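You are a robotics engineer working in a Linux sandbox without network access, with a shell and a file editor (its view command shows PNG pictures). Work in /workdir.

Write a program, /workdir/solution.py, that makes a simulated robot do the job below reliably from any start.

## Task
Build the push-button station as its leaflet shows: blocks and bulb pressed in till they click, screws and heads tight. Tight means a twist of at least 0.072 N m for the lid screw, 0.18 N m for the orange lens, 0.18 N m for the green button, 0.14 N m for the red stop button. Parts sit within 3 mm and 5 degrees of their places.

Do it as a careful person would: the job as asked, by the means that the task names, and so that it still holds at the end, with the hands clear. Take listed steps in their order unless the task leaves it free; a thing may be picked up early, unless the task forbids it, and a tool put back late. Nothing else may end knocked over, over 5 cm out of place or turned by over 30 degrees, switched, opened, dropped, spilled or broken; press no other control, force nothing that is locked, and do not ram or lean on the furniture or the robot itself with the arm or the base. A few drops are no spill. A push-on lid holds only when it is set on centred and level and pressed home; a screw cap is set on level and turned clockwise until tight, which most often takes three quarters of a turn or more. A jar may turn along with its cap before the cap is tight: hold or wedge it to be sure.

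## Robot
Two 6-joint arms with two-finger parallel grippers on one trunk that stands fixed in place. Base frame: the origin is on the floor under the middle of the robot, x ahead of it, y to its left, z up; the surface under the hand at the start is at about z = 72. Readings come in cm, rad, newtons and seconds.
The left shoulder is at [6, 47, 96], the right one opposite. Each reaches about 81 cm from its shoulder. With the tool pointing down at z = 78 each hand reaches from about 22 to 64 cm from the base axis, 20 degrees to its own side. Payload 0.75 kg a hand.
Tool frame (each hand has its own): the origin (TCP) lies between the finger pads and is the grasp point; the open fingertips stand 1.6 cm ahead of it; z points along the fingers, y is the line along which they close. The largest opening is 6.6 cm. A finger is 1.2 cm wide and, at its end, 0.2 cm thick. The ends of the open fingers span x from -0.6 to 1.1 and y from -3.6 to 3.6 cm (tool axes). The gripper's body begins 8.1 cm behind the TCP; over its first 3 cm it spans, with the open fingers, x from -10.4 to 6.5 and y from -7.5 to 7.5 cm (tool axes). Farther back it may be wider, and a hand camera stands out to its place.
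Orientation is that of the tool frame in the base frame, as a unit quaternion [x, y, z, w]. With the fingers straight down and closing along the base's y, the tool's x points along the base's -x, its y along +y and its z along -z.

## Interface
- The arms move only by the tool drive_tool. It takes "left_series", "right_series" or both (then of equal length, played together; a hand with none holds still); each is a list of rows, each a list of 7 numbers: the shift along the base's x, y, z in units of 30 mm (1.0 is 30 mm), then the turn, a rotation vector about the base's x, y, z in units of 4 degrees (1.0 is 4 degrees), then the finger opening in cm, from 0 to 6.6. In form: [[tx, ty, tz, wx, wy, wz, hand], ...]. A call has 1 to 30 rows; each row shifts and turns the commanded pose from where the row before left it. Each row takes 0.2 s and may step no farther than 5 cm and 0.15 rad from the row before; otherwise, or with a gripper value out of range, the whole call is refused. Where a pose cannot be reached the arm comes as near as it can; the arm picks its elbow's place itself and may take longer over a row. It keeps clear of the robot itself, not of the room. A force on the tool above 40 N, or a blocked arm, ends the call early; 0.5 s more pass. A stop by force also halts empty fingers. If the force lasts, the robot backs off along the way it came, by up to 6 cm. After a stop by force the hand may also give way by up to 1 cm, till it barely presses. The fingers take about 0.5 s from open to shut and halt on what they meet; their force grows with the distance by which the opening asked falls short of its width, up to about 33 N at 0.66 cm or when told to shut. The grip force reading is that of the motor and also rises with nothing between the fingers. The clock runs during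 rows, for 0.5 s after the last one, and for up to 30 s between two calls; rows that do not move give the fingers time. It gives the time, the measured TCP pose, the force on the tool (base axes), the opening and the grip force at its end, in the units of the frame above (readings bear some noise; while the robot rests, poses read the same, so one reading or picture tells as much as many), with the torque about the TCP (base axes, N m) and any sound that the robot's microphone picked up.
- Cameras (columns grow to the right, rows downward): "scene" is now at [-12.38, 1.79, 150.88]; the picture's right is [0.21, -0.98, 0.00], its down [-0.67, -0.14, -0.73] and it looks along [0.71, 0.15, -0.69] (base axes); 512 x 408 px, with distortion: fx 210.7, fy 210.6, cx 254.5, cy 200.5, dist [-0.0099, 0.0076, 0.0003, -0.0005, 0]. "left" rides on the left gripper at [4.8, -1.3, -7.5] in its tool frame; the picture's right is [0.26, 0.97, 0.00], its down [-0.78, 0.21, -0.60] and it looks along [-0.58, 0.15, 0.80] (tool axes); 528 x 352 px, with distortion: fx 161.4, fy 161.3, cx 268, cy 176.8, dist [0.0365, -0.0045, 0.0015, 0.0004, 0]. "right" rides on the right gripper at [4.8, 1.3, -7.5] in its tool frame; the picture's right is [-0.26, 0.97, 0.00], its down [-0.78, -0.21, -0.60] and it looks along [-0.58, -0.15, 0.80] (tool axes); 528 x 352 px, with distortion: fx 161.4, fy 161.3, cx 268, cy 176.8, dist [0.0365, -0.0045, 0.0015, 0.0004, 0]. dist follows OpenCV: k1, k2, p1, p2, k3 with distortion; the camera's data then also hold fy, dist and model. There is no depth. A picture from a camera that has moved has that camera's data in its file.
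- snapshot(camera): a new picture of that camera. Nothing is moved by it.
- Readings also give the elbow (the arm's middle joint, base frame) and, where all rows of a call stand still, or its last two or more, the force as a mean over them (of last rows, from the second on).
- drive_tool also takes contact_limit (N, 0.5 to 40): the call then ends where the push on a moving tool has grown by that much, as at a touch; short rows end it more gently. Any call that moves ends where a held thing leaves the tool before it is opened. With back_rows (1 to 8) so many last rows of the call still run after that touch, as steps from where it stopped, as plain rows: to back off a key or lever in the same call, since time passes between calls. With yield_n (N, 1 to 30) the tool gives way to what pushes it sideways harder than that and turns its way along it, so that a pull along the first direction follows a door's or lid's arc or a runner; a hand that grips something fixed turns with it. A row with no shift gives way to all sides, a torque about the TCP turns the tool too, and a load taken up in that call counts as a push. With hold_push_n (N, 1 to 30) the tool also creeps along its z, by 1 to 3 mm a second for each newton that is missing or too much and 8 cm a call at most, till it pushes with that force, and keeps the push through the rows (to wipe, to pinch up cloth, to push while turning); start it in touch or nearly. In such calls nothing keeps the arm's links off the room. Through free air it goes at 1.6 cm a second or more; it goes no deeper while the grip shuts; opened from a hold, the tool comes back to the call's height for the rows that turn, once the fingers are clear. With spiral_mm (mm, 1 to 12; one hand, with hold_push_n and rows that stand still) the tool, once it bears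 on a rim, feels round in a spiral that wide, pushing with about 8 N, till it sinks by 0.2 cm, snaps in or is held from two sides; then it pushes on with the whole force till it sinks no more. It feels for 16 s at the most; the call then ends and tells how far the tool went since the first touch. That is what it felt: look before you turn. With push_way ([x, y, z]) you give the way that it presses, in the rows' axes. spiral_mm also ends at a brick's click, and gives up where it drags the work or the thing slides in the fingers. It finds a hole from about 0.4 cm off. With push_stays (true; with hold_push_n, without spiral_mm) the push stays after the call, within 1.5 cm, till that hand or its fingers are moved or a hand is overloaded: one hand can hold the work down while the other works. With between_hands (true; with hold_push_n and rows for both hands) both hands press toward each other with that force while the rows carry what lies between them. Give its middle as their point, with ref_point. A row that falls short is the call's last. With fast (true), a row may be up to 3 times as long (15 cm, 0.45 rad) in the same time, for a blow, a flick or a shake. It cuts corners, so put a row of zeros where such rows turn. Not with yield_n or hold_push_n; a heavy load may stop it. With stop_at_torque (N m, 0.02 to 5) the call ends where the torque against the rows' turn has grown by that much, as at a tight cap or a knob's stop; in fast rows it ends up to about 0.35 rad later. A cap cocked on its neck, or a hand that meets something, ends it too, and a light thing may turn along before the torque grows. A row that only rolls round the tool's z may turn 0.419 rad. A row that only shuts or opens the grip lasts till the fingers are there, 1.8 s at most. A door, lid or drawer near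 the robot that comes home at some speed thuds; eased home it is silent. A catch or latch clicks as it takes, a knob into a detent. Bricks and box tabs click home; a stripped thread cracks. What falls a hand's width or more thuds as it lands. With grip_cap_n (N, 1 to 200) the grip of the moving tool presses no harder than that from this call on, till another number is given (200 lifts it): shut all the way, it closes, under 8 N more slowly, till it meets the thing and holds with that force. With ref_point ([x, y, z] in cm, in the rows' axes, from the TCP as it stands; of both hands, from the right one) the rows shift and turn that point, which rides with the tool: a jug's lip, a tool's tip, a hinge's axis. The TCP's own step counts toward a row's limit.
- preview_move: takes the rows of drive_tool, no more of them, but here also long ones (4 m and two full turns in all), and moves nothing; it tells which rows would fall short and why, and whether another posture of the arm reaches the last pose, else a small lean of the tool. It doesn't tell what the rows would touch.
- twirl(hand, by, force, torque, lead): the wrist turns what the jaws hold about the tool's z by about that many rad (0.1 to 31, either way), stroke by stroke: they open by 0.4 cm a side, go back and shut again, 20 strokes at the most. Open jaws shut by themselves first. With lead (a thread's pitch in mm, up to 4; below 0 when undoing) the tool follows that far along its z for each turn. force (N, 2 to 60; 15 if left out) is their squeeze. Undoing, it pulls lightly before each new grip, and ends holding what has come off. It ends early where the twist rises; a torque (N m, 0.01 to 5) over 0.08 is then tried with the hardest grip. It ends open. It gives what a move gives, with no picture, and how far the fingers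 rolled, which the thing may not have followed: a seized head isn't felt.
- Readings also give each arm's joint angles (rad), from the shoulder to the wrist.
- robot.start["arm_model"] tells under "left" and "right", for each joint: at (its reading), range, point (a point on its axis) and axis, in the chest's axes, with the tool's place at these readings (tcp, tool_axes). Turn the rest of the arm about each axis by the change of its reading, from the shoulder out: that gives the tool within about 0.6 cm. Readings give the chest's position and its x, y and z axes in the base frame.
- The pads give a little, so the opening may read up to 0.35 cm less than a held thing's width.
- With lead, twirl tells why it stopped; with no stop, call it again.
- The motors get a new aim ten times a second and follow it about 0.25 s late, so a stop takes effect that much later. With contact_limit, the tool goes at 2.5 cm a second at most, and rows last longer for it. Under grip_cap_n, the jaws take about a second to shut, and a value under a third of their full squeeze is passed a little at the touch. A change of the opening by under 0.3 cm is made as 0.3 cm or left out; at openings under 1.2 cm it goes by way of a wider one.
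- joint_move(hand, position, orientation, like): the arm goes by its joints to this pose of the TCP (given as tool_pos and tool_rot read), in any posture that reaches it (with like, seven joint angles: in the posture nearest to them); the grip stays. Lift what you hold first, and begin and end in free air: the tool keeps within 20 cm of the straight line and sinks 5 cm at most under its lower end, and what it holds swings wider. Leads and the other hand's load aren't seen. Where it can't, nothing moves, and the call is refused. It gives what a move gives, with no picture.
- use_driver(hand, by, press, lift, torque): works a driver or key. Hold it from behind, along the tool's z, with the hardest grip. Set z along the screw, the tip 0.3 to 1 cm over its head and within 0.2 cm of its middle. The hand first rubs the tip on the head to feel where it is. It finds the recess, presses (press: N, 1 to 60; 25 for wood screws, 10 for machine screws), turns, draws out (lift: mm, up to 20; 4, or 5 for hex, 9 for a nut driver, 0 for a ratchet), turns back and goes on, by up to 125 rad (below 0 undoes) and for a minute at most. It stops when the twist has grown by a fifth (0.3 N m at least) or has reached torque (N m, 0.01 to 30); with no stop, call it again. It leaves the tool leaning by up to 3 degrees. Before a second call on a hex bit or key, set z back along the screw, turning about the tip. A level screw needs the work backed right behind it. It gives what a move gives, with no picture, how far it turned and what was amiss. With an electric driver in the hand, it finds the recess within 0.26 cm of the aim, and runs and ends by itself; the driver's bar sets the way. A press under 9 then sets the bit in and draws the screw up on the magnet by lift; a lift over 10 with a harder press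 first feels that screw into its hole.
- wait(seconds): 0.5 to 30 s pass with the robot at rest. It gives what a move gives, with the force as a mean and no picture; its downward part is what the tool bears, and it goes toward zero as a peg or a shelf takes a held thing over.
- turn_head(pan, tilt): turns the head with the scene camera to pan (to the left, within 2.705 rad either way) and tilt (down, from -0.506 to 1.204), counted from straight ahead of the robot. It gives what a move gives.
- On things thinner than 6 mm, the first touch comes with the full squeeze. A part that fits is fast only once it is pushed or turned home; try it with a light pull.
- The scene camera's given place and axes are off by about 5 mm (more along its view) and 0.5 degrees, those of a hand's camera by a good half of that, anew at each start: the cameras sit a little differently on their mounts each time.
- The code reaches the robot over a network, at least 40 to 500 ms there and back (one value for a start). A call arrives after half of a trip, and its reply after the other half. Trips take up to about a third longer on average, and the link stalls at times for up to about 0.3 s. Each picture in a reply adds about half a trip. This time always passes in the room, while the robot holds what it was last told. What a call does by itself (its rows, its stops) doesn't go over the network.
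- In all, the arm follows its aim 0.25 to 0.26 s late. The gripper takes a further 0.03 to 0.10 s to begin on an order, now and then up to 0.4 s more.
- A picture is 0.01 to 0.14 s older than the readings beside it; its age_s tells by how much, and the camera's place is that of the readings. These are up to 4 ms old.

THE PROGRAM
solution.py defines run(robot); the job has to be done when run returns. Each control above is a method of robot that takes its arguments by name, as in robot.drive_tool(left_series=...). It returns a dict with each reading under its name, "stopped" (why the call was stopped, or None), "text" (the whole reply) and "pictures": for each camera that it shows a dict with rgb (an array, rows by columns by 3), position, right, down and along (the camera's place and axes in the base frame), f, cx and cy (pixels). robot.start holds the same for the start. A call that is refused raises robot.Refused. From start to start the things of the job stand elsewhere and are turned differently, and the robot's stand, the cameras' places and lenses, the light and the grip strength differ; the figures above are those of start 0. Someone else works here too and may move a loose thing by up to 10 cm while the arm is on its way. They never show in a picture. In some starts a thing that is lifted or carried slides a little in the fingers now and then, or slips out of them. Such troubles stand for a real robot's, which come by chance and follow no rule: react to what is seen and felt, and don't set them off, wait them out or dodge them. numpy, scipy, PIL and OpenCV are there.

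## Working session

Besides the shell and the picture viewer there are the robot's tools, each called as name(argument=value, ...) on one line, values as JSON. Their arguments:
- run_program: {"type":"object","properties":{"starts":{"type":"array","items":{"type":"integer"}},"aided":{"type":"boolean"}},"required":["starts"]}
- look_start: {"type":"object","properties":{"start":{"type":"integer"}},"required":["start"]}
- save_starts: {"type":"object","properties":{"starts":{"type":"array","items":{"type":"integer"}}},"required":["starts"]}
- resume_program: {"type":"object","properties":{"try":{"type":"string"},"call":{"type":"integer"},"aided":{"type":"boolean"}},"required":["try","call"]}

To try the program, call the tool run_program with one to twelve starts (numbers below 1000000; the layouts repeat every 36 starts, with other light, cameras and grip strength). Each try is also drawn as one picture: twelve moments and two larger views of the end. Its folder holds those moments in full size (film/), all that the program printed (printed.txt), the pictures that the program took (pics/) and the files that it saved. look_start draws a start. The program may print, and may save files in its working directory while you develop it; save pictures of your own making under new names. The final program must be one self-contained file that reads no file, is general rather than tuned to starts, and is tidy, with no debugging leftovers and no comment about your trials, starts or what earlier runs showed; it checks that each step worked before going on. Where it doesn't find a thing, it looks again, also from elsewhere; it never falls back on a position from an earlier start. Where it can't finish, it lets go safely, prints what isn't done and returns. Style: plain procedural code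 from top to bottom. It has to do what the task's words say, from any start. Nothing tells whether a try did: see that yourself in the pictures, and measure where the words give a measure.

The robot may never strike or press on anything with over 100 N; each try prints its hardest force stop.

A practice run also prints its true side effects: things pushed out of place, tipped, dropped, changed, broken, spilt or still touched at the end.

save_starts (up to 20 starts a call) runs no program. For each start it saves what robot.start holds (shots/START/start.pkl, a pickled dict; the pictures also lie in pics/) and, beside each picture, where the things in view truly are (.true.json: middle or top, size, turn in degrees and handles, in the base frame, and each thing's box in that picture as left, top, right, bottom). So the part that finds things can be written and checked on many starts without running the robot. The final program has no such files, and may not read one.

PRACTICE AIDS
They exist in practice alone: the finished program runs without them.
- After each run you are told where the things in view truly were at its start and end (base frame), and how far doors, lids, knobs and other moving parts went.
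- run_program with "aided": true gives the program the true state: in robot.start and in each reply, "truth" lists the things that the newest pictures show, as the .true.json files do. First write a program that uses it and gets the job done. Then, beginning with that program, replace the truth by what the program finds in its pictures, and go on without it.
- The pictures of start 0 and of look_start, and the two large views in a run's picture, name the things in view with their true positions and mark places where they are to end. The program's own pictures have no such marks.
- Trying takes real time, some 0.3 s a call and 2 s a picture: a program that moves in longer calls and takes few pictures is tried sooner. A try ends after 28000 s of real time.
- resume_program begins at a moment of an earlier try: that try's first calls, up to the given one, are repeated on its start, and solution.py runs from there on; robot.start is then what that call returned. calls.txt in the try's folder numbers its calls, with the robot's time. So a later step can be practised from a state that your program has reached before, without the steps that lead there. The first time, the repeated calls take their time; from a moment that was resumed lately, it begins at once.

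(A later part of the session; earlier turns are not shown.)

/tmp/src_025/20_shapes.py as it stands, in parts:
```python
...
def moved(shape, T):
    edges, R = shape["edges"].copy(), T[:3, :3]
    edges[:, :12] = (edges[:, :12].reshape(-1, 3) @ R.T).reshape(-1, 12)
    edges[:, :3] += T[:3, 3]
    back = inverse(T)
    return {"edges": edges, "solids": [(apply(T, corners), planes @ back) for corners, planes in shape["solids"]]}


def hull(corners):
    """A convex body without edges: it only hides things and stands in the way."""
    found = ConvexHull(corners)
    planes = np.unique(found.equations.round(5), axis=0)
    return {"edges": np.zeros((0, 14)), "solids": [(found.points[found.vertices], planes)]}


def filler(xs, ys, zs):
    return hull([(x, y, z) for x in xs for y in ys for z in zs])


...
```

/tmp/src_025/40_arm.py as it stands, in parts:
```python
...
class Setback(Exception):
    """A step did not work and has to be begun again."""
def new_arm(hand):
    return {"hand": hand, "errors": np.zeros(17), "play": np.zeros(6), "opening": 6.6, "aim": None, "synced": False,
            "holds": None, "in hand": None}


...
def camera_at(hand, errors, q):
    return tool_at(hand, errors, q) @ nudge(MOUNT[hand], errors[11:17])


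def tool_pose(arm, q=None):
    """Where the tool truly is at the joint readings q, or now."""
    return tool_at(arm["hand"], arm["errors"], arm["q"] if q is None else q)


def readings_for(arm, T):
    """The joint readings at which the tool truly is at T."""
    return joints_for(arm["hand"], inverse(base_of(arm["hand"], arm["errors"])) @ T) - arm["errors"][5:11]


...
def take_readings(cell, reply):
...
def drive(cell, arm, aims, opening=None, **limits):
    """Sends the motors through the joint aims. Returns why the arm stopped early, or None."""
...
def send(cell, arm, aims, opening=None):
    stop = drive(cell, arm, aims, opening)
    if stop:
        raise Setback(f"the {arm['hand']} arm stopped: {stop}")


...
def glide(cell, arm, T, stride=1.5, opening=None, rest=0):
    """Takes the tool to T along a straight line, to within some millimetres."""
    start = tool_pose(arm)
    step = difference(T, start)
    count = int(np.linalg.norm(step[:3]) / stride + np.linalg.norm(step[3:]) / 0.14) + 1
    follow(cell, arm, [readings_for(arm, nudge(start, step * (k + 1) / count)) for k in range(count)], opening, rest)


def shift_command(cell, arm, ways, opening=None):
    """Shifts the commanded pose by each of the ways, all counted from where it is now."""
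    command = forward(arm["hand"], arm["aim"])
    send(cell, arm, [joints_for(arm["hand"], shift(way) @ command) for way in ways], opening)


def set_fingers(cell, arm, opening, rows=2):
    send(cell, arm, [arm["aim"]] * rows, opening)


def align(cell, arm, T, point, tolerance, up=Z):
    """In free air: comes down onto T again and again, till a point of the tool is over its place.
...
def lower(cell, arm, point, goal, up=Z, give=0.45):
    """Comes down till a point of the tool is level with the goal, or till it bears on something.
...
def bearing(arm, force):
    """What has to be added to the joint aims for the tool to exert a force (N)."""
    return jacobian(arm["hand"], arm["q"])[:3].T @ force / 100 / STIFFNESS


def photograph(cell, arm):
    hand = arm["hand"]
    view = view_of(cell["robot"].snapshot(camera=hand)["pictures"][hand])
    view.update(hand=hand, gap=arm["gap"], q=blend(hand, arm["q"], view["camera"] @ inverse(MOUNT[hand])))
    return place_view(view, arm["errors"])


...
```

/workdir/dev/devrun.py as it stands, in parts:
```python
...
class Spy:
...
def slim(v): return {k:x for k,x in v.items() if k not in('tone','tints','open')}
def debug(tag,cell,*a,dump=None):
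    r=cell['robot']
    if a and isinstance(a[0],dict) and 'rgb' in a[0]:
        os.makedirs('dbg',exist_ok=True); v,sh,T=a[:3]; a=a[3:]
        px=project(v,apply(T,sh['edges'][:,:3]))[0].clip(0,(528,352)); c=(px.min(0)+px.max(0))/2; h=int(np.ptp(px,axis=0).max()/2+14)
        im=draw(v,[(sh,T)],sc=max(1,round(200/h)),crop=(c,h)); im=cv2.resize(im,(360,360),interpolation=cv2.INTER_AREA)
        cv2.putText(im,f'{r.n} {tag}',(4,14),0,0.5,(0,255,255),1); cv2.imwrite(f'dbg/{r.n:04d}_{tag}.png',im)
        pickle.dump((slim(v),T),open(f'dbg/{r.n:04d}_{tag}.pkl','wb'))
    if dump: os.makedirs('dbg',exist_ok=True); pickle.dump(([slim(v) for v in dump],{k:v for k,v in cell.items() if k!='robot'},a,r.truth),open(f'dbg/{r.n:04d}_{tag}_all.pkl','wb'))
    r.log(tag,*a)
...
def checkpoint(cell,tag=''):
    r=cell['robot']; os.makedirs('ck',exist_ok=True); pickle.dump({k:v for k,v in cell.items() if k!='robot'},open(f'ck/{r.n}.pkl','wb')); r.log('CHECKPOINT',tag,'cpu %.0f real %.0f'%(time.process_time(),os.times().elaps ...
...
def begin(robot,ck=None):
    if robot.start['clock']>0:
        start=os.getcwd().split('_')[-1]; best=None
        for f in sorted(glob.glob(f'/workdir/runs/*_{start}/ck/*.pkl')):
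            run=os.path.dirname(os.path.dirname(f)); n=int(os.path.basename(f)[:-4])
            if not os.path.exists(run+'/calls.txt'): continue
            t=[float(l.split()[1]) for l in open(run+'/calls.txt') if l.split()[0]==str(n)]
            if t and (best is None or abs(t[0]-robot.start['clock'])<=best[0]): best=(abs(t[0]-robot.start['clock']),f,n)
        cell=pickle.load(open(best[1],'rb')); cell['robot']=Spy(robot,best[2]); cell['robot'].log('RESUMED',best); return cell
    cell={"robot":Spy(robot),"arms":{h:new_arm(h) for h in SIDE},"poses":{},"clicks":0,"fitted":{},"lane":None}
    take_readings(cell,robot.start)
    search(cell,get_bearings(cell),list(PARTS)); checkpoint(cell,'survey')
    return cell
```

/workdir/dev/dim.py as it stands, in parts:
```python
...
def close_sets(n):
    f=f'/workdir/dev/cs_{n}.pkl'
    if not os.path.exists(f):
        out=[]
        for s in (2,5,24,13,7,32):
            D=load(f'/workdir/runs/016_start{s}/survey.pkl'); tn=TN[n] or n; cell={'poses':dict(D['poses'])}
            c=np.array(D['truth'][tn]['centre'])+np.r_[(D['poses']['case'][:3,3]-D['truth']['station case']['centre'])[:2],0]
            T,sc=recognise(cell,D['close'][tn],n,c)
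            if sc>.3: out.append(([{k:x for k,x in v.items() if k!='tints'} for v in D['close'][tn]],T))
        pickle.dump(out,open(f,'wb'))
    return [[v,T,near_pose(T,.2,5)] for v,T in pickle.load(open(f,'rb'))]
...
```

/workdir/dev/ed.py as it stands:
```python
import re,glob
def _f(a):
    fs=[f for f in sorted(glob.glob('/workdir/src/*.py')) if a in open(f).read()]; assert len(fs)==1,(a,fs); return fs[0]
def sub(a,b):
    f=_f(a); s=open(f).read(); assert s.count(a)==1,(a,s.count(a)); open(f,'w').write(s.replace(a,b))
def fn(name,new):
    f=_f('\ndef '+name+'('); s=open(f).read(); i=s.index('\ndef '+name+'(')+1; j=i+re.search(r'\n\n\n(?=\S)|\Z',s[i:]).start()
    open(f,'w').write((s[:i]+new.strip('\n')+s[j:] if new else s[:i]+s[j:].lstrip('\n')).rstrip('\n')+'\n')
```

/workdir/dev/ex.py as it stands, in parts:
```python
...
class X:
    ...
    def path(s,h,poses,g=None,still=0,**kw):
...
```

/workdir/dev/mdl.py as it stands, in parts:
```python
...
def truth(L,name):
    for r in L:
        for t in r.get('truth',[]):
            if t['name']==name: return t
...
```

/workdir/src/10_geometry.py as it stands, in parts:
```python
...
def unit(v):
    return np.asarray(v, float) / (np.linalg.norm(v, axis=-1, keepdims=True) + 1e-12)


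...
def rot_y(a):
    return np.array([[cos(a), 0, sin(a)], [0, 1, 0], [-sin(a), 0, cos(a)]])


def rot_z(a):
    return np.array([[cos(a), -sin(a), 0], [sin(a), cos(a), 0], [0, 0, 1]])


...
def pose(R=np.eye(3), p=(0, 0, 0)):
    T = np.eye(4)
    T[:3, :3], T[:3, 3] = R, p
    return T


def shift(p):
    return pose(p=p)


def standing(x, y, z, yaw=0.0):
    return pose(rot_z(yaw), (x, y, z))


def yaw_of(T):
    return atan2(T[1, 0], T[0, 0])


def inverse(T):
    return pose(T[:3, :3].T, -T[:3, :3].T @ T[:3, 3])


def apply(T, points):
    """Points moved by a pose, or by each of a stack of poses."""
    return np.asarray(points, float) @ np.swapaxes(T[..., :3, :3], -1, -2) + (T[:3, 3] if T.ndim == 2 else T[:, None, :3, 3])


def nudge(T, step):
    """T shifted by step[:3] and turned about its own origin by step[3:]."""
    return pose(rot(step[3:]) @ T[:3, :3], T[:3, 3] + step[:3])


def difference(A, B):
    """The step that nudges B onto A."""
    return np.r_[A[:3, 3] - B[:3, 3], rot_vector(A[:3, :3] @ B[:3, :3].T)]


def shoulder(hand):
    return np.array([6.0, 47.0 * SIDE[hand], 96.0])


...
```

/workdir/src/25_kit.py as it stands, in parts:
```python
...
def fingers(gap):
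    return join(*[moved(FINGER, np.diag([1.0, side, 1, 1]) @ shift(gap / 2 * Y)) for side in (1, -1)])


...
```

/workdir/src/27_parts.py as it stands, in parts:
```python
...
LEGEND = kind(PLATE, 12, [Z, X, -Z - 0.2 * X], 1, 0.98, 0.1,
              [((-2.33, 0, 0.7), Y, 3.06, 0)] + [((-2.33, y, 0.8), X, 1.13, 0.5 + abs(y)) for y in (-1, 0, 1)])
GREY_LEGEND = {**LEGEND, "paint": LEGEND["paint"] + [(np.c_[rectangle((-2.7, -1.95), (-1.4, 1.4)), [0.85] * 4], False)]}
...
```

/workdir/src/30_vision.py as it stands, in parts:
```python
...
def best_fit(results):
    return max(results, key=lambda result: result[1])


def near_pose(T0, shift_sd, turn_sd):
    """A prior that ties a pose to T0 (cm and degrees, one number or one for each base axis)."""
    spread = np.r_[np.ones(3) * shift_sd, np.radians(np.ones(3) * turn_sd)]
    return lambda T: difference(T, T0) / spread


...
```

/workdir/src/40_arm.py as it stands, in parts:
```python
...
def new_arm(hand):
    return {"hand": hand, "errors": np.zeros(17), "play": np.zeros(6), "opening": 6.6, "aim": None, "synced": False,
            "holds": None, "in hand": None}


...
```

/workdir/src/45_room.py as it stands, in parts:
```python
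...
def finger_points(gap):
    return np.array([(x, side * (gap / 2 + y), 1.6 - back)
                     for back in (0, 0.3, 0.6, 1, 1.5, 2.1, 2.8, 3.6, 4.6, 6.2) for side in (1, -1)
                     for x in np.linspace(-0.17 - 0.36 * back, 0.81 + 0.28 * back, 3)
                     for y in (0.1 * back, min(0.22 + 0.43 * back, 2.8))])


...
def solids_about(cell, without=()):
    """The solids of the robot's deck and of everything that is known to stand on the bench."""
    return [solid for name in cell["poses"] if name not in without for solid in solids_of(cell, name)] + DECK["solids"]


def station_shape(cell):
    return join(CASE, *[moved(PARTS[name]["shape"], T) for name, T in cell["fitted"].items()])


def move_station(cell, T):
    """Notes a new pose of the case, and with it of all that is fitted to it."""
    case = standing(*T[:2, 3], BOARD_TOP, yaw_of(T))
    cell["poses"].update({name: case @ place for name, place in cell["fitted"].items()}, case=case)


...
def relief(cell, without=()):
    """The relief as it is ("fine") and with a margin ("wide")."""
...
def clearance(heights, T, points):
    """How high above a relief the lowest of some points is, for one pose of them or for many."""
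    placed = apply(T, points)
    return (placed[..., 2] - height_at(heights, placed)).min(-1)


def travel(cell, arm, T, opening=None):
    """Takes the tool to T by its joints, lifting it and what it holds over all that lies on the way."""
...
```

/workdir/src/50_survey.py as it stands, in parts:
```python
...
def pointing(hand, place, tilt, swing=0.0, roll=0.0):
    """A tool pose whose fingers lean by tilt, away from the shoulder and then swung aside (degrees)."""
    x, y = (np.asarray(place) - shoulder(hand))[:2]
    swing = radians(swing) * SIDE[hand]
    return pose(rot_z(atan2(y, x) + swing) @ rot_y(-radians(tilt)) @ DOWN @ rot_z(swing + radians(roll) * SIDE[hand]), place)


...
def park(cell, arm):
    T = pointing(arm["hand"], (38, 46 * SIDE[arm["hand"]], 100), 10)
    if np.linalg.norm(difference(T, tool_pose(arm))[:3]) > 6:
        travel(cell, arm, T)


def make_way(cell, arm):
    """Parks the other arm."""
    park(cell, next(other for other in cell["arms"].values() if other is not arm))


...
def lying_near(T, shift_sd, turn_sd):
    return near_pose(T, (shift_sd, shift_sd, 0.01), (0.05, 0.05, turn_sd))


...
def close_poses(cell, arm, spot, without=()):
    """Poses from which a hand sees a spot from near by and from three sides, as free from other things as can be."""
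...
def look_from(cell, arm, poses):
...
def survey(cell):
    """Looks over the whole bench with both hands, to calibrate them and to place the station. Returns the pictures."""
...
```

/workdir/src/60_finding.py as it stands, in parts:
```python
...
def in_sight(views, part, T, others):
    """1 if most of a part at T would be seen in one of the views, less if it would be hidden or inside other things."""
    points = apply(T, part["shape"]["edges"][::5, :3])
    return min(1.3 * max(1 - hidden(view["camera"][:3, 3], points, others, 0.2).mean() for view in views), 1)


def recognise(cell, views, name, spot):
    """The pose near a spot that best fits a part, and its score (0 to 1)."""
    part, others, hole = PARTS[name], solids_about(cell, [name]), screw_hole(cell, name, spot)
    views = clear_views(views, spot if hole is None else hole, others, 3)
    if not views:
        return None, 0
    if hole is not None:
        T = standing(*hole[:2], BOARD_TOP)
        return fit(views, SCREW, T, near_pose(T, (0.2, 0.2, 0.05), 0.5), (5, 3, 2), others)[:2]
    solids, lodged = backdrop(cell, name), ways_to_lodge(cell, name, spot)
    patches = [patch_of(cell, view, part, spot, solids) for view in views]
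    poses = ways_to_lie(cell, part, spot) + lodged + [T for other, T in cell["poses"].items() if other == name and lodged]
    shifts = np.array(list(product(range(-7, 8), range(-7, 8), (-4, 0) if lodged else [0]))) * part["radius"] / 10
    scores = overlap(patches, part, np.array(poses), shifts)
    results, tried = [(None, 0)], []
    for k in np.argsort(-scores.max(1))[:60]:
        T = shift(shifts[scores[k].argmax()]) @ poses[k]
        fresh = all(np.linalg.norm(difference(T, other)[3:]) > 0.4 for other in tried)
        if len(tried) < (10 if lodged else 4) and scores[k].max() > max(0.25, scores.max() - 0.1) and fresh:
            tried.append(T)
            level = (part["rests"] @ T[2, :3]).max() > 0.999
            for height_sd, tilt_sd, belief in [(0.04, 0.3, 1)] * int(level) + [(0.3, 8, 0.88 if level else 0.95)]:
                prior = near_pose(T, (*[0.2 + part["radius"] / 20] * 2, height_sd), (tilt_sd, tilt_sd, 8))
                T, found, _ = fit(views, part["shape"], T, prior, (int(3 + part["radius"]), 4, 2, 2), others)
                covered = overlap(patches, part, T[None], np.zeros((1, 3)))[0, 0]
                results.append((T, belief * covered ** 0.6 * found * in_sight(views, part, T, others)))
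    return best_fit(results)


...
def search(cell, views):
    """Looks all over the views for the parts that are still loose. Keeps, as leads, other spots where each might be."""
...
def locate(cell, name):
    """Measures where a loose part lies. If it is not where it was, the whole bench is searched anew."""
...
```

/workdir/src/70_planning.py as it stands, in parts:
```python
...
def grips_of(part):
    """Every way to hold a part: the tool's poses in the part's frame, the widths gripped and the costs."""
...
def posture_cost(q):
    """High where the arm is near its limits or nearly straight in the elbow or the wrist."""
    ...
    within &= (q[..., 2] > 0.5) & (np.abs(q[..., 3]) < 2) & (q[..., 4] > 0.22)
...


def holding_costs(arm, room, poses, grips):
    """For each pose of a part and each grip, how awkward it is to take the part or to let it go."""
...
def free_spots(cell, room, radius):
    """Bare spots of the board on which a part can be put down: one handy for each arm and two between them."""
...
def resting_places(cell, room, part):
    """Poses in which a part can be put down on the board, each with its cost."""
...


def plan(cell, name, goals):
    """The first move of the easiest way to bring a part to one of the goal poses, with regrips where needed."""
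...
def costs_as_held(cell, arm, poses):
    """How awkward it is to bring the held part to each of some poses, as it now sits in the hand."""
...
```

```bash
cd /workdir/dev && python - <<'E'
from ed import *
sub('''              [((-2.33, 0, 0.7), Y, 3.06, 0)] + [((-2.33, y, 0.8), X, 1.13, 0.5 + abs(y)) for y in (-1, 0, 1)])''',
'''              [((-2.33, 0, 0.7), Y, 3.06, 0), ((-2.33, 0, 0.2), Y, 3.06, 0.2)]
              + [((-2.33, y, 0.8), X, 1.13, 0.5 + abs(y)) for y in (-1, 0, 1)])''')
sub('''                results.append((T, belief * covered ** 0.6 * found * in_sight(views, part, T, others)))''',
'''                belief *= in_sight(views, part, T, others) * (0.85 if name.endswith("plate") and T[2, 2] < 0 else 1)
                results.append((T, belief * covered ** 0.6 * found))''')
sub('''            "holds": None, "in hand": None}''','''            "holds": None, "in hand": None, "as gripped": None}''')
E
cat > ../src/80_handling.py <<'E'
# ---------------------------------------------------------------- picking up and putting down

TIPS = np.array([PAD_X, 0, FINGER_TIP])


def opening_for(cell, name, T, width):
    """The widest useful opening at which the fingers have room at T."""
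    room = relief(cell, [name])["fine"]
    roomy = [extra for extra in (2.0, 1.5, 1.0) if clearance(room, T, finger_points(width + extra + 0.3)) > 0]
    return width + max(roomy, default=0.6)


def grip(cell, arm):
    set_fingers(cell, arm, 0, 1)
    set_fingers(cell, arm, 0, 2)


def lift(cell, arm, height):
    shift_command(cell, arm, [k * Z for k in (0.5, *np.linspace(1.2, height, round(height)))])


def fit_in_hand(view, shape, in_hand, others):
    """Fits a part that is pinched between the fingers: it can slide along the pads and pivot between them."""
    tool, pads = view["tool"], shift(TIPS - 0.3 * Z)
    spread = np.r_[0.11, 0.07, 0.11, np.radians([2, 6, 2])]

    def prior(T):
        return difference(inverse(tool) @ T @ inverse(in_hand) @ pads, pads) / spread

    T, found, length = fit([view], shape, tool @ in_hand, prior, (8, 4, 2, 2), others)
    return inverse(tool) @ T, found * length / (length + 20)


def look_at_hand(cell, arm):
    """Measures how the held part sits between the fingers.

    Returns the picture, with the part as a solid in it, and whether the part was made out.
    """
    view, shape, others = photograph(cell, arm), PARTS[arm["holds"]]["shape"], solids_about(cell)
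    in_hand, found = first = fit_in_hand(view, shape, arm["as gripped"], others)
    if found < 0.7:
        slides = [pose(rot_y(angle), TIPS + (x, 0, z)) @ shift(-TIPS) @ arm["as gripped"]
                  for x, z, angle in product((-0.4, 0, 0.4), (-0.3, 0.15, 0.6), (-0.5, 0, 0.5))]
        slid = best_fit([fit_in_hand(view, shape, T, others) for T in slides])
        if slid[1] > found + 0.1:
            in_hand, found = slid
            arm["as gripped"] = in_hand
    debug("hand", cell, view, shape, view["tool"] @ in_hand, first[1], found, difference(in_hand @ inverse(arm["in hand"]) @ shift(TIPS), shift(TIPS)), arm["gap"])
    arm["in hand"] = in_hand
    view["solids"] = view["solids"] + moved(shape, view["tool"] @ in_hand)["solids"]
    return view, found > 0.22 and arm["gap"] > 0.2


def pick(cell, name, move):
    """Takes a loose part from where it is seen at the last moment."""
    arm, part, width = move["arm"], PARTS[name], move["width"]
    T = move["from"] @ move["grip"]
    make_way(cell, arm)
    travel(cell, arm, shift(4.5 * unit(Z - T[:3, 2])) @ T, 6.6)
    view, prior = photograph(cell, arm), near_pose(move["from"], (0.3, 0.3, 0.05), (0.7, 0.7, 4))
    seen, found, _ = fit([view], part["shape"], move["from"], prior, (6, 3, 2), solids_about(cell, [name]))
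    debug("hover", cell, view, part["shape"], seen, found, difference(seen, move["from"]))
    if found < 0.22:
        raise Setback(f"the {name} is not where it was")
    if part["turns"] == ROUND:
        seen = seen @ pose(rot_z(-yaw_of(inverse(move["from"]) @ seen)))
    T = seen @ move["grip"]
    arm["opening"] = opening_for(cell, name, T, width)
    align(cell, arm, shift(0.6 * Z) @ T, TIPS, 0.1)
    lower(cell, arm, TIPS, apply(T, TIPS))
    grip(cell, arm)
    debug("grip", cell, arm["gap"], width, difference(tool_pose(arm), T))
    off = difference(inverse(T) @ tool_pose(arm), pose())
    arm["in hand"] = arm["as gripped"] = inverse(move["grip"] @ pose(rot_y(off[4]), off[:3] * (1, 0, 1)))
    arm["holds"] = name
    cell["poses"].pop(name)
    glide(cell, arm, shift(4 * Z) @ tool_pose(arm))
    if not (-0.45 < arm["gap"] - width < 0.3 and look_at_hand(cell, arm)[1]):
        raise Setback(f"the {name} was not gripped")


def let_go(cell, arm):
    name, T = arm["holds"], tool_pose(arm)
    cell["poses"][name], arm["holds"] = T @ arm["in hand"], None
    set_fingers(cell, arm, opening_for(cell, name, T, arm["gap"] + 0.1), 3)
    lift(cell, arm, 4)


def carry(cell, arm, goal, height):
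    """Brings the held part to a height above a goal, also if it slides on the way. Returns the picture from there."""
    for _ in range(4):
        before = arm["in hand"]
        if not np.isfinite(costs_as_held(cell, arm, [shift(Z) @ goal])[0]):
            break
        travel(cell, arm, shift(height * Z) @ goal @ inverse(before))
        view, held = look_at_hand(cell, arm)
        if held and np.linalg.norm(difference(arm["in hand"], before) * (1, 1, 1, 3, 3, 3)) < 0.5:
            return view
    raise Setback(f"the {arm['holds']} has slid in the fingers")


def put_down(cell, arm, goal):
    carry(cell, arm, goal, 3)
    middle, T = apply(arm["in hand"], PARTS[arm["holds"]]["middle"]), goal @ inverse(arm["in hand"])
    align(cell, arm, shift(0.5 * Z) @ T, middle, 0.5)
    lower(cell, arm, middle, apply(T, middle) - 0.1 * Z)
    let_go(cell, arm)


def lay_aside(cell, arm):
    """Puts the held part on a free spot in whatever way the grip allows, feeling for the board."""
    room, part = relief(cell), PARTS[arm["holds"]]
    places, tolls = zip(*resting_places(cell, room, part))
    costs = costs_as_held(cell, arm, [shift(0.3 * Z) @ T for T in places]) + tolls
    if np.isfinite(costs.min()):
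        T = places[costs.argmin()] @ inverse(arm["in hand"])
    else:
        spot = min(free_spots(cell, room, part["radius"]), key=lambda spot: np.linalg.norm(spot - shoulder(arm["hand"])))
        T = pointing(arm["hand"], spot, 10)
        T[2, 3] -= clearance(room["fine"], T, np.vstack([TIPS, apply(arm["in hand"], part["corners"])]))
    travel(cell, arm, shift(4 * Z) @ T)
    align(cell, arm, shift(2 * Z) @ T, TIPS, 0.5)
    lower(cell, arm, TIPS, apply(T, TIPS) - Z)
    let_go(cell, arm)
E
cat > ../src/85_fitting.py <<'E'
# ---------------------------------------------------------------- fitting parts
# A "place" is a part's pose in the frame of the case.

FEELING = [0.04 * k ** 0.5 * np.array([cos(2.4 * k), sin(2.4 * k)]) for k in (0, *range(9))]


def station_in(cell, view):
    """Where the case, with all that is fitted to it, appears in a view, and the share of its edges found."""
    T, others = cell["poses"]["case"], solids_about(cell, ["case", *cell["fitted"]])
    result = fit([view], station_shape(cell), T, near_pose(T, (0.4, 0.4, 0.1), (0.5, 0.5, 2)), (8, 4, 2, 2), others)
    if result[1] < 0.6:
        starts = [T @ standing(x, y, 0, yaw) for x, y, yaw in product((-0.6, 0.6), (-0.6, 0.6), (-0.1, 0, 0.1))]
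        result = best_fit([result] + [fit([view], station_shape(cell), start, near_pose(start, (0.5, 0.5, 0.1), (0.5, 0.5, 3)),
                                          (10, 5, 3, 2), others) for start in starts])
    debug("station", cell, view, station_shape(cell), result[0], result[1], difference(result[0], T))
    return result[:2]


def sight_station(cell, view):
    seen, found = station_in(cell, view)
    if found < 0.35:
        raise Setback("the case is not where it was")
    move_station(cell, seen)
    return seen


def held_pose(arm):
    return tool_pose(arm) @ arm["in hand"]


def feel_round(cell, arm):
    """Lets the held part seek its hole under a light push."""
    rows = {arm["hand"] + "_series": [[0] * 6 + [arm["opening"]]] * 3}
    take_readings(cell, cell["robot"].drive_tool(**rows, hold_push_n=3, spiral_mm=3, push_way=[0, 0, -1]))
    arm["aim"], arm["synced"] = arm["q"].copy(), False


def correct_depth(arm, excess):
    """A part that touches too high up is farther from the camera than it looked."""
    eye = inverse(tool_pose(arm)) @ camera_at(arm["hand"], arm["errors"], arm["q"])
    along = unit(arm["in hand"][:3, 3] - eye[:3, 3])
    arm["as gripped"] = shift(0.8 * np.clip(excess, -0.15, 0.3) * along) @ arm["in hand"]


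def set_in(cell, arm, place):
    """Brings the held part over its place and feels its way past the rim."""
    name, clicks = arm["holds"], cell["clicks"]
    entry, proud = PARTS[name]["entry"], PARTS[name]["proud"]
    pivots = name.endswith(("screw", "plate"))
    for attempt, offset in enumerate(FEELING if pivots else FEELING[:5]):
        goal = sight_station(cell, carry(cell, arm, cell["poses"]["case"] @ place, entry + 3)) @ place
        align(cell, arm, shift((entry + 0.5) * Z) @ goal @ inverse(arm["in hand"]), arm["in hand"][:3, 3], 0.3)
        goal = sight_station(cell, look_at_hand(cell, arm)[0]) @ place
        foot = arm["in hand"][:3, 3]
        align(cell, arm, shift((*offset, entry + 0.2)) @ goal @ inverse(arm["in hand"]), foot, 0.05)
        debug("aligned", cell, attempt, difference(held_pose(arm), goal))
        height = lower(cell, arm, foot, goal[:3, 3] + 0.5 * proud * Z, give=0.35)
        debug("lower", cell, entry - height, difference(held_pose(arm), goal), arm["force"])
        if height > entry - 0.19:
            correct_depth(arm, height - entry)
            if attempt and not pivots:
                feel_round(cell, arm)
                debug("felt", cell, difference(held_pose(arm), goal), arm["force"])
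        if held_pose(arm)[2, 3] - goal[2, 3] <= entry - 0.19 or cell["clicks"] > clicks:
            height = lower(cell, arm, foot, goal[:3, 3] + 0.5 * proud * Z, give=0.4)
            view, seen = look_at_hand(cell, arm)
            off = difference(held_pose(arm), sight_station(cell, view) @ place) if seen else np.r_[height * Z, 0, 0, 0]
            debug("settled", cell, height, off, arm["force"])
            if cell["clicks"] > clicks or (off[2] < proud + 0.25 and hypot(*off[:2]) < 0.5 and hypot(*off[3:5]) < 0.25):
                return
        lift(cell, arm, entry + 2.5)
    raise Setback(f"the {name} did not go in")


def press_home(cell, arm, clicks):
    """Presses harder and harder till more clicks than these have been heard."""
    aim = arm["aim"]
    for force in range(8, 44, 4):
        if cell["clicks"] == clicks and np.linalg.norm(arm["force"]) < 32:
            send(cell, arm, [aim + bearing(arm, -force * Z)] * 2)
            debug("press", cell, force, held_pose(arm)[:3, 3], arm["force"])
    send(cell, arm, [aim])
    if cell["clicks"] == clicks:
        raise Setback(f"the {arm['holds']} did not click")


def measure_fit(cell, arm, name, place):
    """How far a part sits from its place, as seen from three sides; None if it is not seen there."""
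    shape, case = PARTS[name]["shape"], cell["poses"]["case"]
    views = look_from(cell, arm, close_poses(cell, arm, apply(case @ place, PARTS[name]["corners"].max(0) * Z), [name]))
    sightings = [station_in(cell, view) for view in views]
    move_station(cell, best_fit(sightings)[0])
    case = cell["poses"]["case"]
    for view, (seen, _) in zip(views, sightings):
        view["camera"] = case @ inverse(seen) @ view["camera"]
    starts = [case @ place, shift(0.5 * Z) @ case @ place, cell["poses"][name]]
    T, found, _ = best_fit([fit(views, shape, T, near_pose(T, 0.3, 4), (6, 3, 2, 2), solids_about(cell, [name])) for T in starts])
    debug("check", cell, views[0], shape, T, name, found, difference(inverse(case) @ T, place), dump=views)
    cell["poses"][name] = T
    return difference(inverse(case) @ T, place) if found > 0.3 else None


def sits_well(name, off, proud):
    part = PARTS[name]
    if off is None:
        return False
    top = off[:3] + np.cross(off[3:], part["corners"].max(0) * Z)
    return (hypot(*top[:2]) < 0.3 and off[2] < proud + 0.15 and hypot(*off[3:5]) < 0.02 + 0.2 / part["radius"]
            and (part["turns"] == ROUND or abs(off[5]) < radians(4)))


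def fetch(cell, name, goals):
    """Gets a part into a hand in a grip that suits one of the goals. Returns the arm and that goal."""
    for _ in range(6):
        locate(cell, name)
        move = plan(cell, name, goals)
        debug("PLAN", cell, name, move["arm"]["hand"], move["final"], move["cost"], move["width"], (move["from"] @ move["grip"])[:3, 2], (move["to"] @ move["grip"])[:3, 2])
        pick(cell, name, move)
        if move["final"]:
            return move["arm"], move["to"]
        put_down(cell, move["arm"], move["to"])
    raise Setback(f"no good grip on the {name} was found")


def install(cell, name):
    """Brings a part to its place in the station, and checks that it sits there."""
    part, case = PARTS[name], cell["poses"]["case"]
    above = shift(0.5 * part["proud"] * Z)
    arm, goal = fetch(cell, name, [case @ shift(part["place"]) @ above])
    place, clicks = inverse(case) @ goal @ inverse(above), cell["clicks"]
    set_in(cell, arm, place)
    if name in SNAPS:
        press_home(cell, arm, clicks)
    let_go(cell, arm)
    off = measure_fit(cell, arm, name, place)
    if not sits_well(name, off, part["proud"]):
        raise Setback(f"the {name} does not sit in its place")
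    cell["fitted"][name] = place
    for inside in SNAPS if name == "lid" else []:
        del cell["fitted"][inside], cell["poses"][inside]
E
cat > ../src/86_tightening.py <<'E'
# ---------------------------------------------------------------- tightening

def upright_cost(arm, spots):
    """How awkward it is for an arm to stand its hand upright over each of some spots."""
    T = np.tile(pose(DOWN), (*spots.shape[:-1], 1, 1))
    T[..., :3, 3] = spots
    return posture_cost(readings_for(arm, T) * (1, 1, 1, 1, 1, 0))


def take_upright(cell, arm, name, roll, offset, extra=0):
    """Grips a threaded part from straight above, with its axis offset from the wrist's along the pads."""
    _, height, width = THREADS[name]

    def tool_for(case):
        spot = apply(case, PARTS[name]["place"] + (height + extra + FINGER_TIP) * Z)
        return pointing(arm["hand"], spot, 0) @ pose(rot_z(roll)) @ shift(-offset * X)

    travel(cell, arm, shift(3 * Z) @ tool_for(cell["poses"]["case"]), width + 1.2)
    T = tool_for(sight_station(cell, photograph(cell, arm)))
    align(cell, arm, shift(0.4 * Z) @ T, TIPS, 0.07)
    lower(cell, arm, TIPS, apply(T, TIPS), give=0.3)
    grip(cell, arm)
    debug("gripped", cell, apply(inverse(T) @ tool_pose(arm), TIPS) - TIPS, arm["force"], arm["gap"])
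    return abs(arm["gap"] - width) < 0.3


def stroke(cell, arm, name, steps, offset, torque):
    """Grips a threaded part and turns it clockwise. Returns after how many rad the twist rose to a torque, or None."""
    held = take_upright(cell, arm, name, -sum(steps) / 2, offset)
    start, way = arm["q"][5], -SIDE[arm["hand"]] * np.eye(6)[5]
    stop = held and drive(cell, arm, [arm["aim"] + way * angle for angle in np.cumsum(steps)], stop_at_torque=torque)
    turned = abs(arm["q"][5] - start)
    debug("turned", cell, name, torque, turned, bool(stop), arm["moment"][2], arm["force"], arm["gap"], spy=arm)
    set_fingers(cell, arm, THREADS[name][2] + 1.2, 3)
    lift(cell, arm, 3.2)
    return turned if stop and "torque" in stop else None


def tighten(cell, name):
    """Runs a threaded part down and then twists it well past what is asked, till a new grip meets that twist at once."""
    needed, place = THREADS[name][0], cell["fitted"][name]
    arm = min(cell["arms"].values(), key=lambda arm: upright_cost(arm, np.r_[cell["poses"][name][:2, 3], BOARD_TOP + 8]))
    make_way(cell, arm)
    for _ in range(12):
        if stroke(cell, arm, name, [0.2] * 28, 0.1, 0.8 * needed) is not None:
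            if any((stroke(cell, arm, name, [0.1] * 16, 0.25, 1.25 * needed) or 9) < 0.8 for _ in range(2)):
                break
    else:
        raise Setback(f"the {name} did not get tight")
    if not sits_well(name, measure_fit(cell, arm, name, place), 0.1):
        raise Setback(f"the {name} is not screwed right down")
E
cat > ../src/87_station.py <<'E'
# ---------------------------------------------------------------- moving the station

def lane(start, end, margin):
    """The room that the case sweeps as it slides between two poses."""
    corners = filler((-5.5 - margin, 5.5 + margin), (-11.5 - margin, 11.5 + margin), (-1, 3))["solids"][0][0]
    return hull(np.vstack([apply(start, corners), apply(end, corners)]))


def within(shape, points):
    return any(((points @ planes[:, :3].T + planes[:, 3]).max(1) < 0).any() for _, planes in shape["solids"])


def in_the_way(cell, end):
    swept = lane(cell["poses"]["case"], end, 2)
    return [name for name, T in cell["poses"].items()
            if name in PARTS and name not in cell["fitted"] and within(swept, apply(T, PARTS[name]["corners"]))]


def berth(cell):
    """A free place on the board where upright hands reach all that has to be screwed on."""
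    board, case = cell["poses"]["board"], cell["poses"]["case"]
    axes = np.array([(0, y, 7.5) for y in (-SCREW_SPAN, -PITCH, 0, PITCH, SCREW_SPAN)])
    fixtures = apply(board, np.vstack([corners for corners, _ in FIXTURES["solids"][1:]]))

    def cost(T):
        reach = np.min([upright_cost(arm, apply(T, axes)) for arm in cell["arms"].values()], axis=0).max()
        return (4 * min(reach, 20) + 0.3 * len(in_the_way(cell, T)) + 0.02 * np.linalg.norm(T[:3, 3] - case[:3, 3])
                + 100 * within(lane(case, T, 1.0), fixtures))

    return min((board @ shift((x, y, 0)) for x in range(-8, 5) for y in range(-9, 10)), key=cost)


def slide_case(cell, goal):
    """Takes the case by one end and slides it to a goal."""
    start, grips = cell["poses"]["case"], grips_of(STATION)
    room = relief(cell, ["case", *cell["fitted"]])
    outward = np.where(grips[0][:, 1, 3] * grips[0][:, 1, 2] < -1, grips[2], np.inf)
    costs = np.array([holding_costs(arm, room, np.array([start, goal]), grips).sum(0) + outward for arm in cell["arms"].values()])
    if not np.isfinite(costs.min()):
        raise Setback("the case is out of reach")
    hand, best = np.unravel_index(costs.argmin(), costs.shape)
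    arm, hold = list(cell["arms"].values())[hand], grips[0][best]
    make_way(cell, arm)
    travel(cell, arm, start @ hold @ shift(-7 * Z), 6.6)
    start = sight_station(cell, photograph(cell, arm))
    T = start @ hold
    align(cell, arm, T @ shift(-5 * Z), TIPS, 0.1, -T[:3, 2])
    lower(cell, arm, TIPS, apply(T, TIPS), -T[:3, 2], 0.8)
    grip(cell, arm)
    debug("casegrip", cell, arm["hand"], costs.min(), arm["gap"], T[:3, 2], difference(tool_pose(arm), T))
    if abs(arm["gap"] - 5.8) > 0.35 or tool_pose(arm)[2, 3] > T[2, 3] + 0.7:
        raise Setback("the case was not gripped")
    command = tool_pose(arm)
    hold, slack = inverse(start) @ command, arm["aim"] - arm["q"] + bearing(arm, 5 * Z)
    for gain in (1, 0.7, 0.7, 0.7, 0.7, 0.7):
        step = difference(goal @ hold, tool_pose(arm)) * (1, 1, 0, 0, 0, 1)
        debug("slide", cell, step, arm["force"], tool_pose(arm)[2, 3] - (goal @ hold)[2, 3])
        if np.linalg.norm(step[:2]) < 0.4:
            break
        shares = np.linspace(0, gain, int(np.linalg.norm(step[:2]) / 0.5) + 3)[1:]
        send(cell, arm, [readings_for(arm, nudge(command, share * step)) + slack for share in shares])
        command = nudge(command, gain * step)
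    send(cell, arm, [arm["q"] + slack - bearing(arm, 5 * Z)] * 2)
    T = tool_pose(arm)
    move_station(cell, T @ inverse(hold))
    set_fingers(cell, arm, 6.6, 3)
    shift_command(cell, arm, [-k * T[:3, 2] for k in range(1, 8)])
    view, board = photograph(cell, arm), cell["poses"]["board"]
    cell["poses"]["board"] = fit([view], BOARD, board, lying_near(board, 0.5, 1), (6, 3, 2), solids_about(cell, ["board"]))[0]
    off = difference(sight_station(cell, view), goal)
    debug("slid", cell, off, difference(cell["poses"]["board"], board))
    if hypot(*off[:2]) > 1.5 or abs(off[5]) > radians(10):
        raise Setback("the case did not slide to its place")


def bring_near(cell, name):
    """Slides the case into easy reach, after putting aside the parts that lie on its way."""
    search(cell, survey(cell))
    cell.setdefault("home", cell["poses"][name])
    goal = berth(cell)
    cell["lane"] = lane(cell["poses"][name], goal, 2)
    debug("berth", cell, goal[:3, 3], in_the_way(cell, goal))
    for other in in_the_way(cell, goal):
        goals = [T for T, _ in resting_places(cell, relief(cell, [other]), PARTS[other])]
        put_down(cell, *fetch(cell, other, [T for T in goals if T[2, 2] > 0.9] or goals))
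    slide_case(cell, goal)
    cell["lane"] = None


def put_back(cell, name):
    slide_case(cell, cell["home"])
E
cat > ../src/90_run.py <<'E'
# ---------------------------------------------------------------- the job

def list_steps():
    """The steps of the job, each as what is done and the thing that it is done to."""
    steps = []
    for name in PARTS:
        steps += [(install, name)] + [(tighten, name)] * (name in THREADS) + [(bring_near, "case")] * (name == "lid")
    return steps + [(put_back, "case")]


def free_hands(cell):
    """Lays aside what the hands hold and lifts them clear."""
    for arm in cell["arms"].values():
        if arm["holds"] and arm["gap"] > 0.2:
            lift(cell, arm, 4)
            look_at_hand(cell, arm)
            lay_aside(cell, arm)
        elif tool_pose(arm)[2, 3] < BOARD_TOP + 15:
            arm["holds"] = None
            set_fingers(cell, arm, max(arm["opening"], arm["gap"] + 1), 3)
            lift(cell, arm, 6)


def attempt(cell, action, *arguments, tries=6):
    """Does something, beginning it anew after a setback. Returns whether it worked."""
    for count in range(tries):
        try:
            if count:
                free_hands(cell)
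            if count > 1 or cell["lost"]:
                search(cell, survey(cell))
                cell["lost"] = False
            action(cell, *arguments)
            return True
        except (Setback, cell["robot"].Refused) as trouble:
            print(f"Setback: {trouble}")
            debug("SETBACK", cell, trouble)
    return False


def stand_clear(cell):
    free_hands(cell)
    for arm in cell["arms"].values():
        park(cell, arm)


def new_cell(robot):
    cell = {"robot": robot, "arms": {hand: new_arm(hand) for hand in SIDE}, "poses": {}, "fitted": {}, "done": [],
            "leads": {}, "clicks": 0, "lane": None, "lost": True}
    take_readings(cell, robot.start)
    return cell


def run(robot):
    cell, steps = new_cell(robot), list_steps()
    while steps and attempt(cell, *steps[0]):
        steps.pop(0)
    if len(steps) > 1 and "home" in cell and attempt(cell, free_hands) and attempt(cell, *steps[-1]):
        steps.pop()
    attempt(cell, stand_clear)
    for action, name in steps:
        print(f"Not done: {action.__name__.replace('_', ' ')} the {name}")
E
python - <<'E'
import sys; sys.path.insert(0,'/workdir/dev')
from ed import *
sub('''    if found < 0.35:
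        raise Setback("the case is not where it was")''','''    if found < 0.35:
        cell["lost"] = True
        raise Setback("the case is not where it was")''')
sub('''        del cell["fitted"][inside], cell["poses"][inside]
''','''        cell["fitted"].pop(inside, None), cell["poses"].pop(inside, None)
        cell["done"].append(inside)
''')
s=open('/workdir/dev/devrun.py').read()
s=s.replace("def debug(tag,cell,*a,dump=None):\n    r=cell['robot']\n","""def debug(tag,cell,*a,dump=None,spy=None):
    r=cell['robot']
    if spy and 'truth' in r.start:
        r.snapshot(camera=spy['hand']); spot=cell['poses'][a[0]][:3,3]
        a=(*a,[(t['centre'][2],t['yaw']-r.truth['station case']['yaw']) for t in r.last['truth'] if np.linalg.norm((t['centre']-spot)[:2])<2.5 and t['name'][-4:]==a[0][-4:]])
""")
s=s.replace("""    if dump: os.makedirs('dbg',exist_ok=True); pickle.dump(([slim(v) for v in dump],""","""    if dump: os.makedirs('dbg',exist_ok=True); pickle.dump(([slim(v) for v in dump],""")
i=s.index('    cell={"robot":Spy(robot)')
s=s[:i]+'''    return new_cell(Spy(robot))
def whole(robot,steps=None):
    cell=begin(robot); steps=steps or list_steps(); cell.setdefault('step',0); base.print=lambda *a:None
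    while cell['step']<len(steps):
        a,n=steps[cell['step']]; checkpoint(cell,f'{a.__name__} {n}')
        if not attempt(cell,a,n): print('FAILED',a.__name__,n); debug('FAILED',cell,a.__name__,n); break
        cell['step']+=1
    attempt(cell,stand_clear); checkpoint(cell,'end'); return cell
'''
open('/workdir/dev/devrun.py','w').write(s)
E
cat > ../solution.py <<'E'
import sys; sys.path.insert(0,'/workdir/dev')
from devrun import *
def ladder(cell,name):
    needed=THREADS[name][0]
    arm = min(cell["arms"].values(), key=lambda arm: upright_cost(arm, np.r_[cell["poses"][name][:2, 3], BOARD_TOP + 8]))
    make_way(cell, arm)
    for _ in range(8):
        if stroke(cell, arm, name, [0.2] * 28, 0.1, 0.8 * needed) is not None: break
    debug('SNUG',cell)
    for steps,t in (([.1]*16,.07),([.1]*16,.09),([.1]*16,.11),([.3]*10,.11),([.3]*10,.14),([.3]*10,.18),([.1]*16,.09)):
        stroke(cell,arm,name,steps,.25,t)
    measure_fit(cell,arm,name,cell['fitted'][name])
def run(robot):
    whole(robot,[(install,'lid'),(bring_near,'case'),(install,'right screw'),(ladder,'right screw'),(install,'left screw'),(ladder,'left screw')])
E
cd /workdir && python -c "import solution"
```

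```text
(no output)
```

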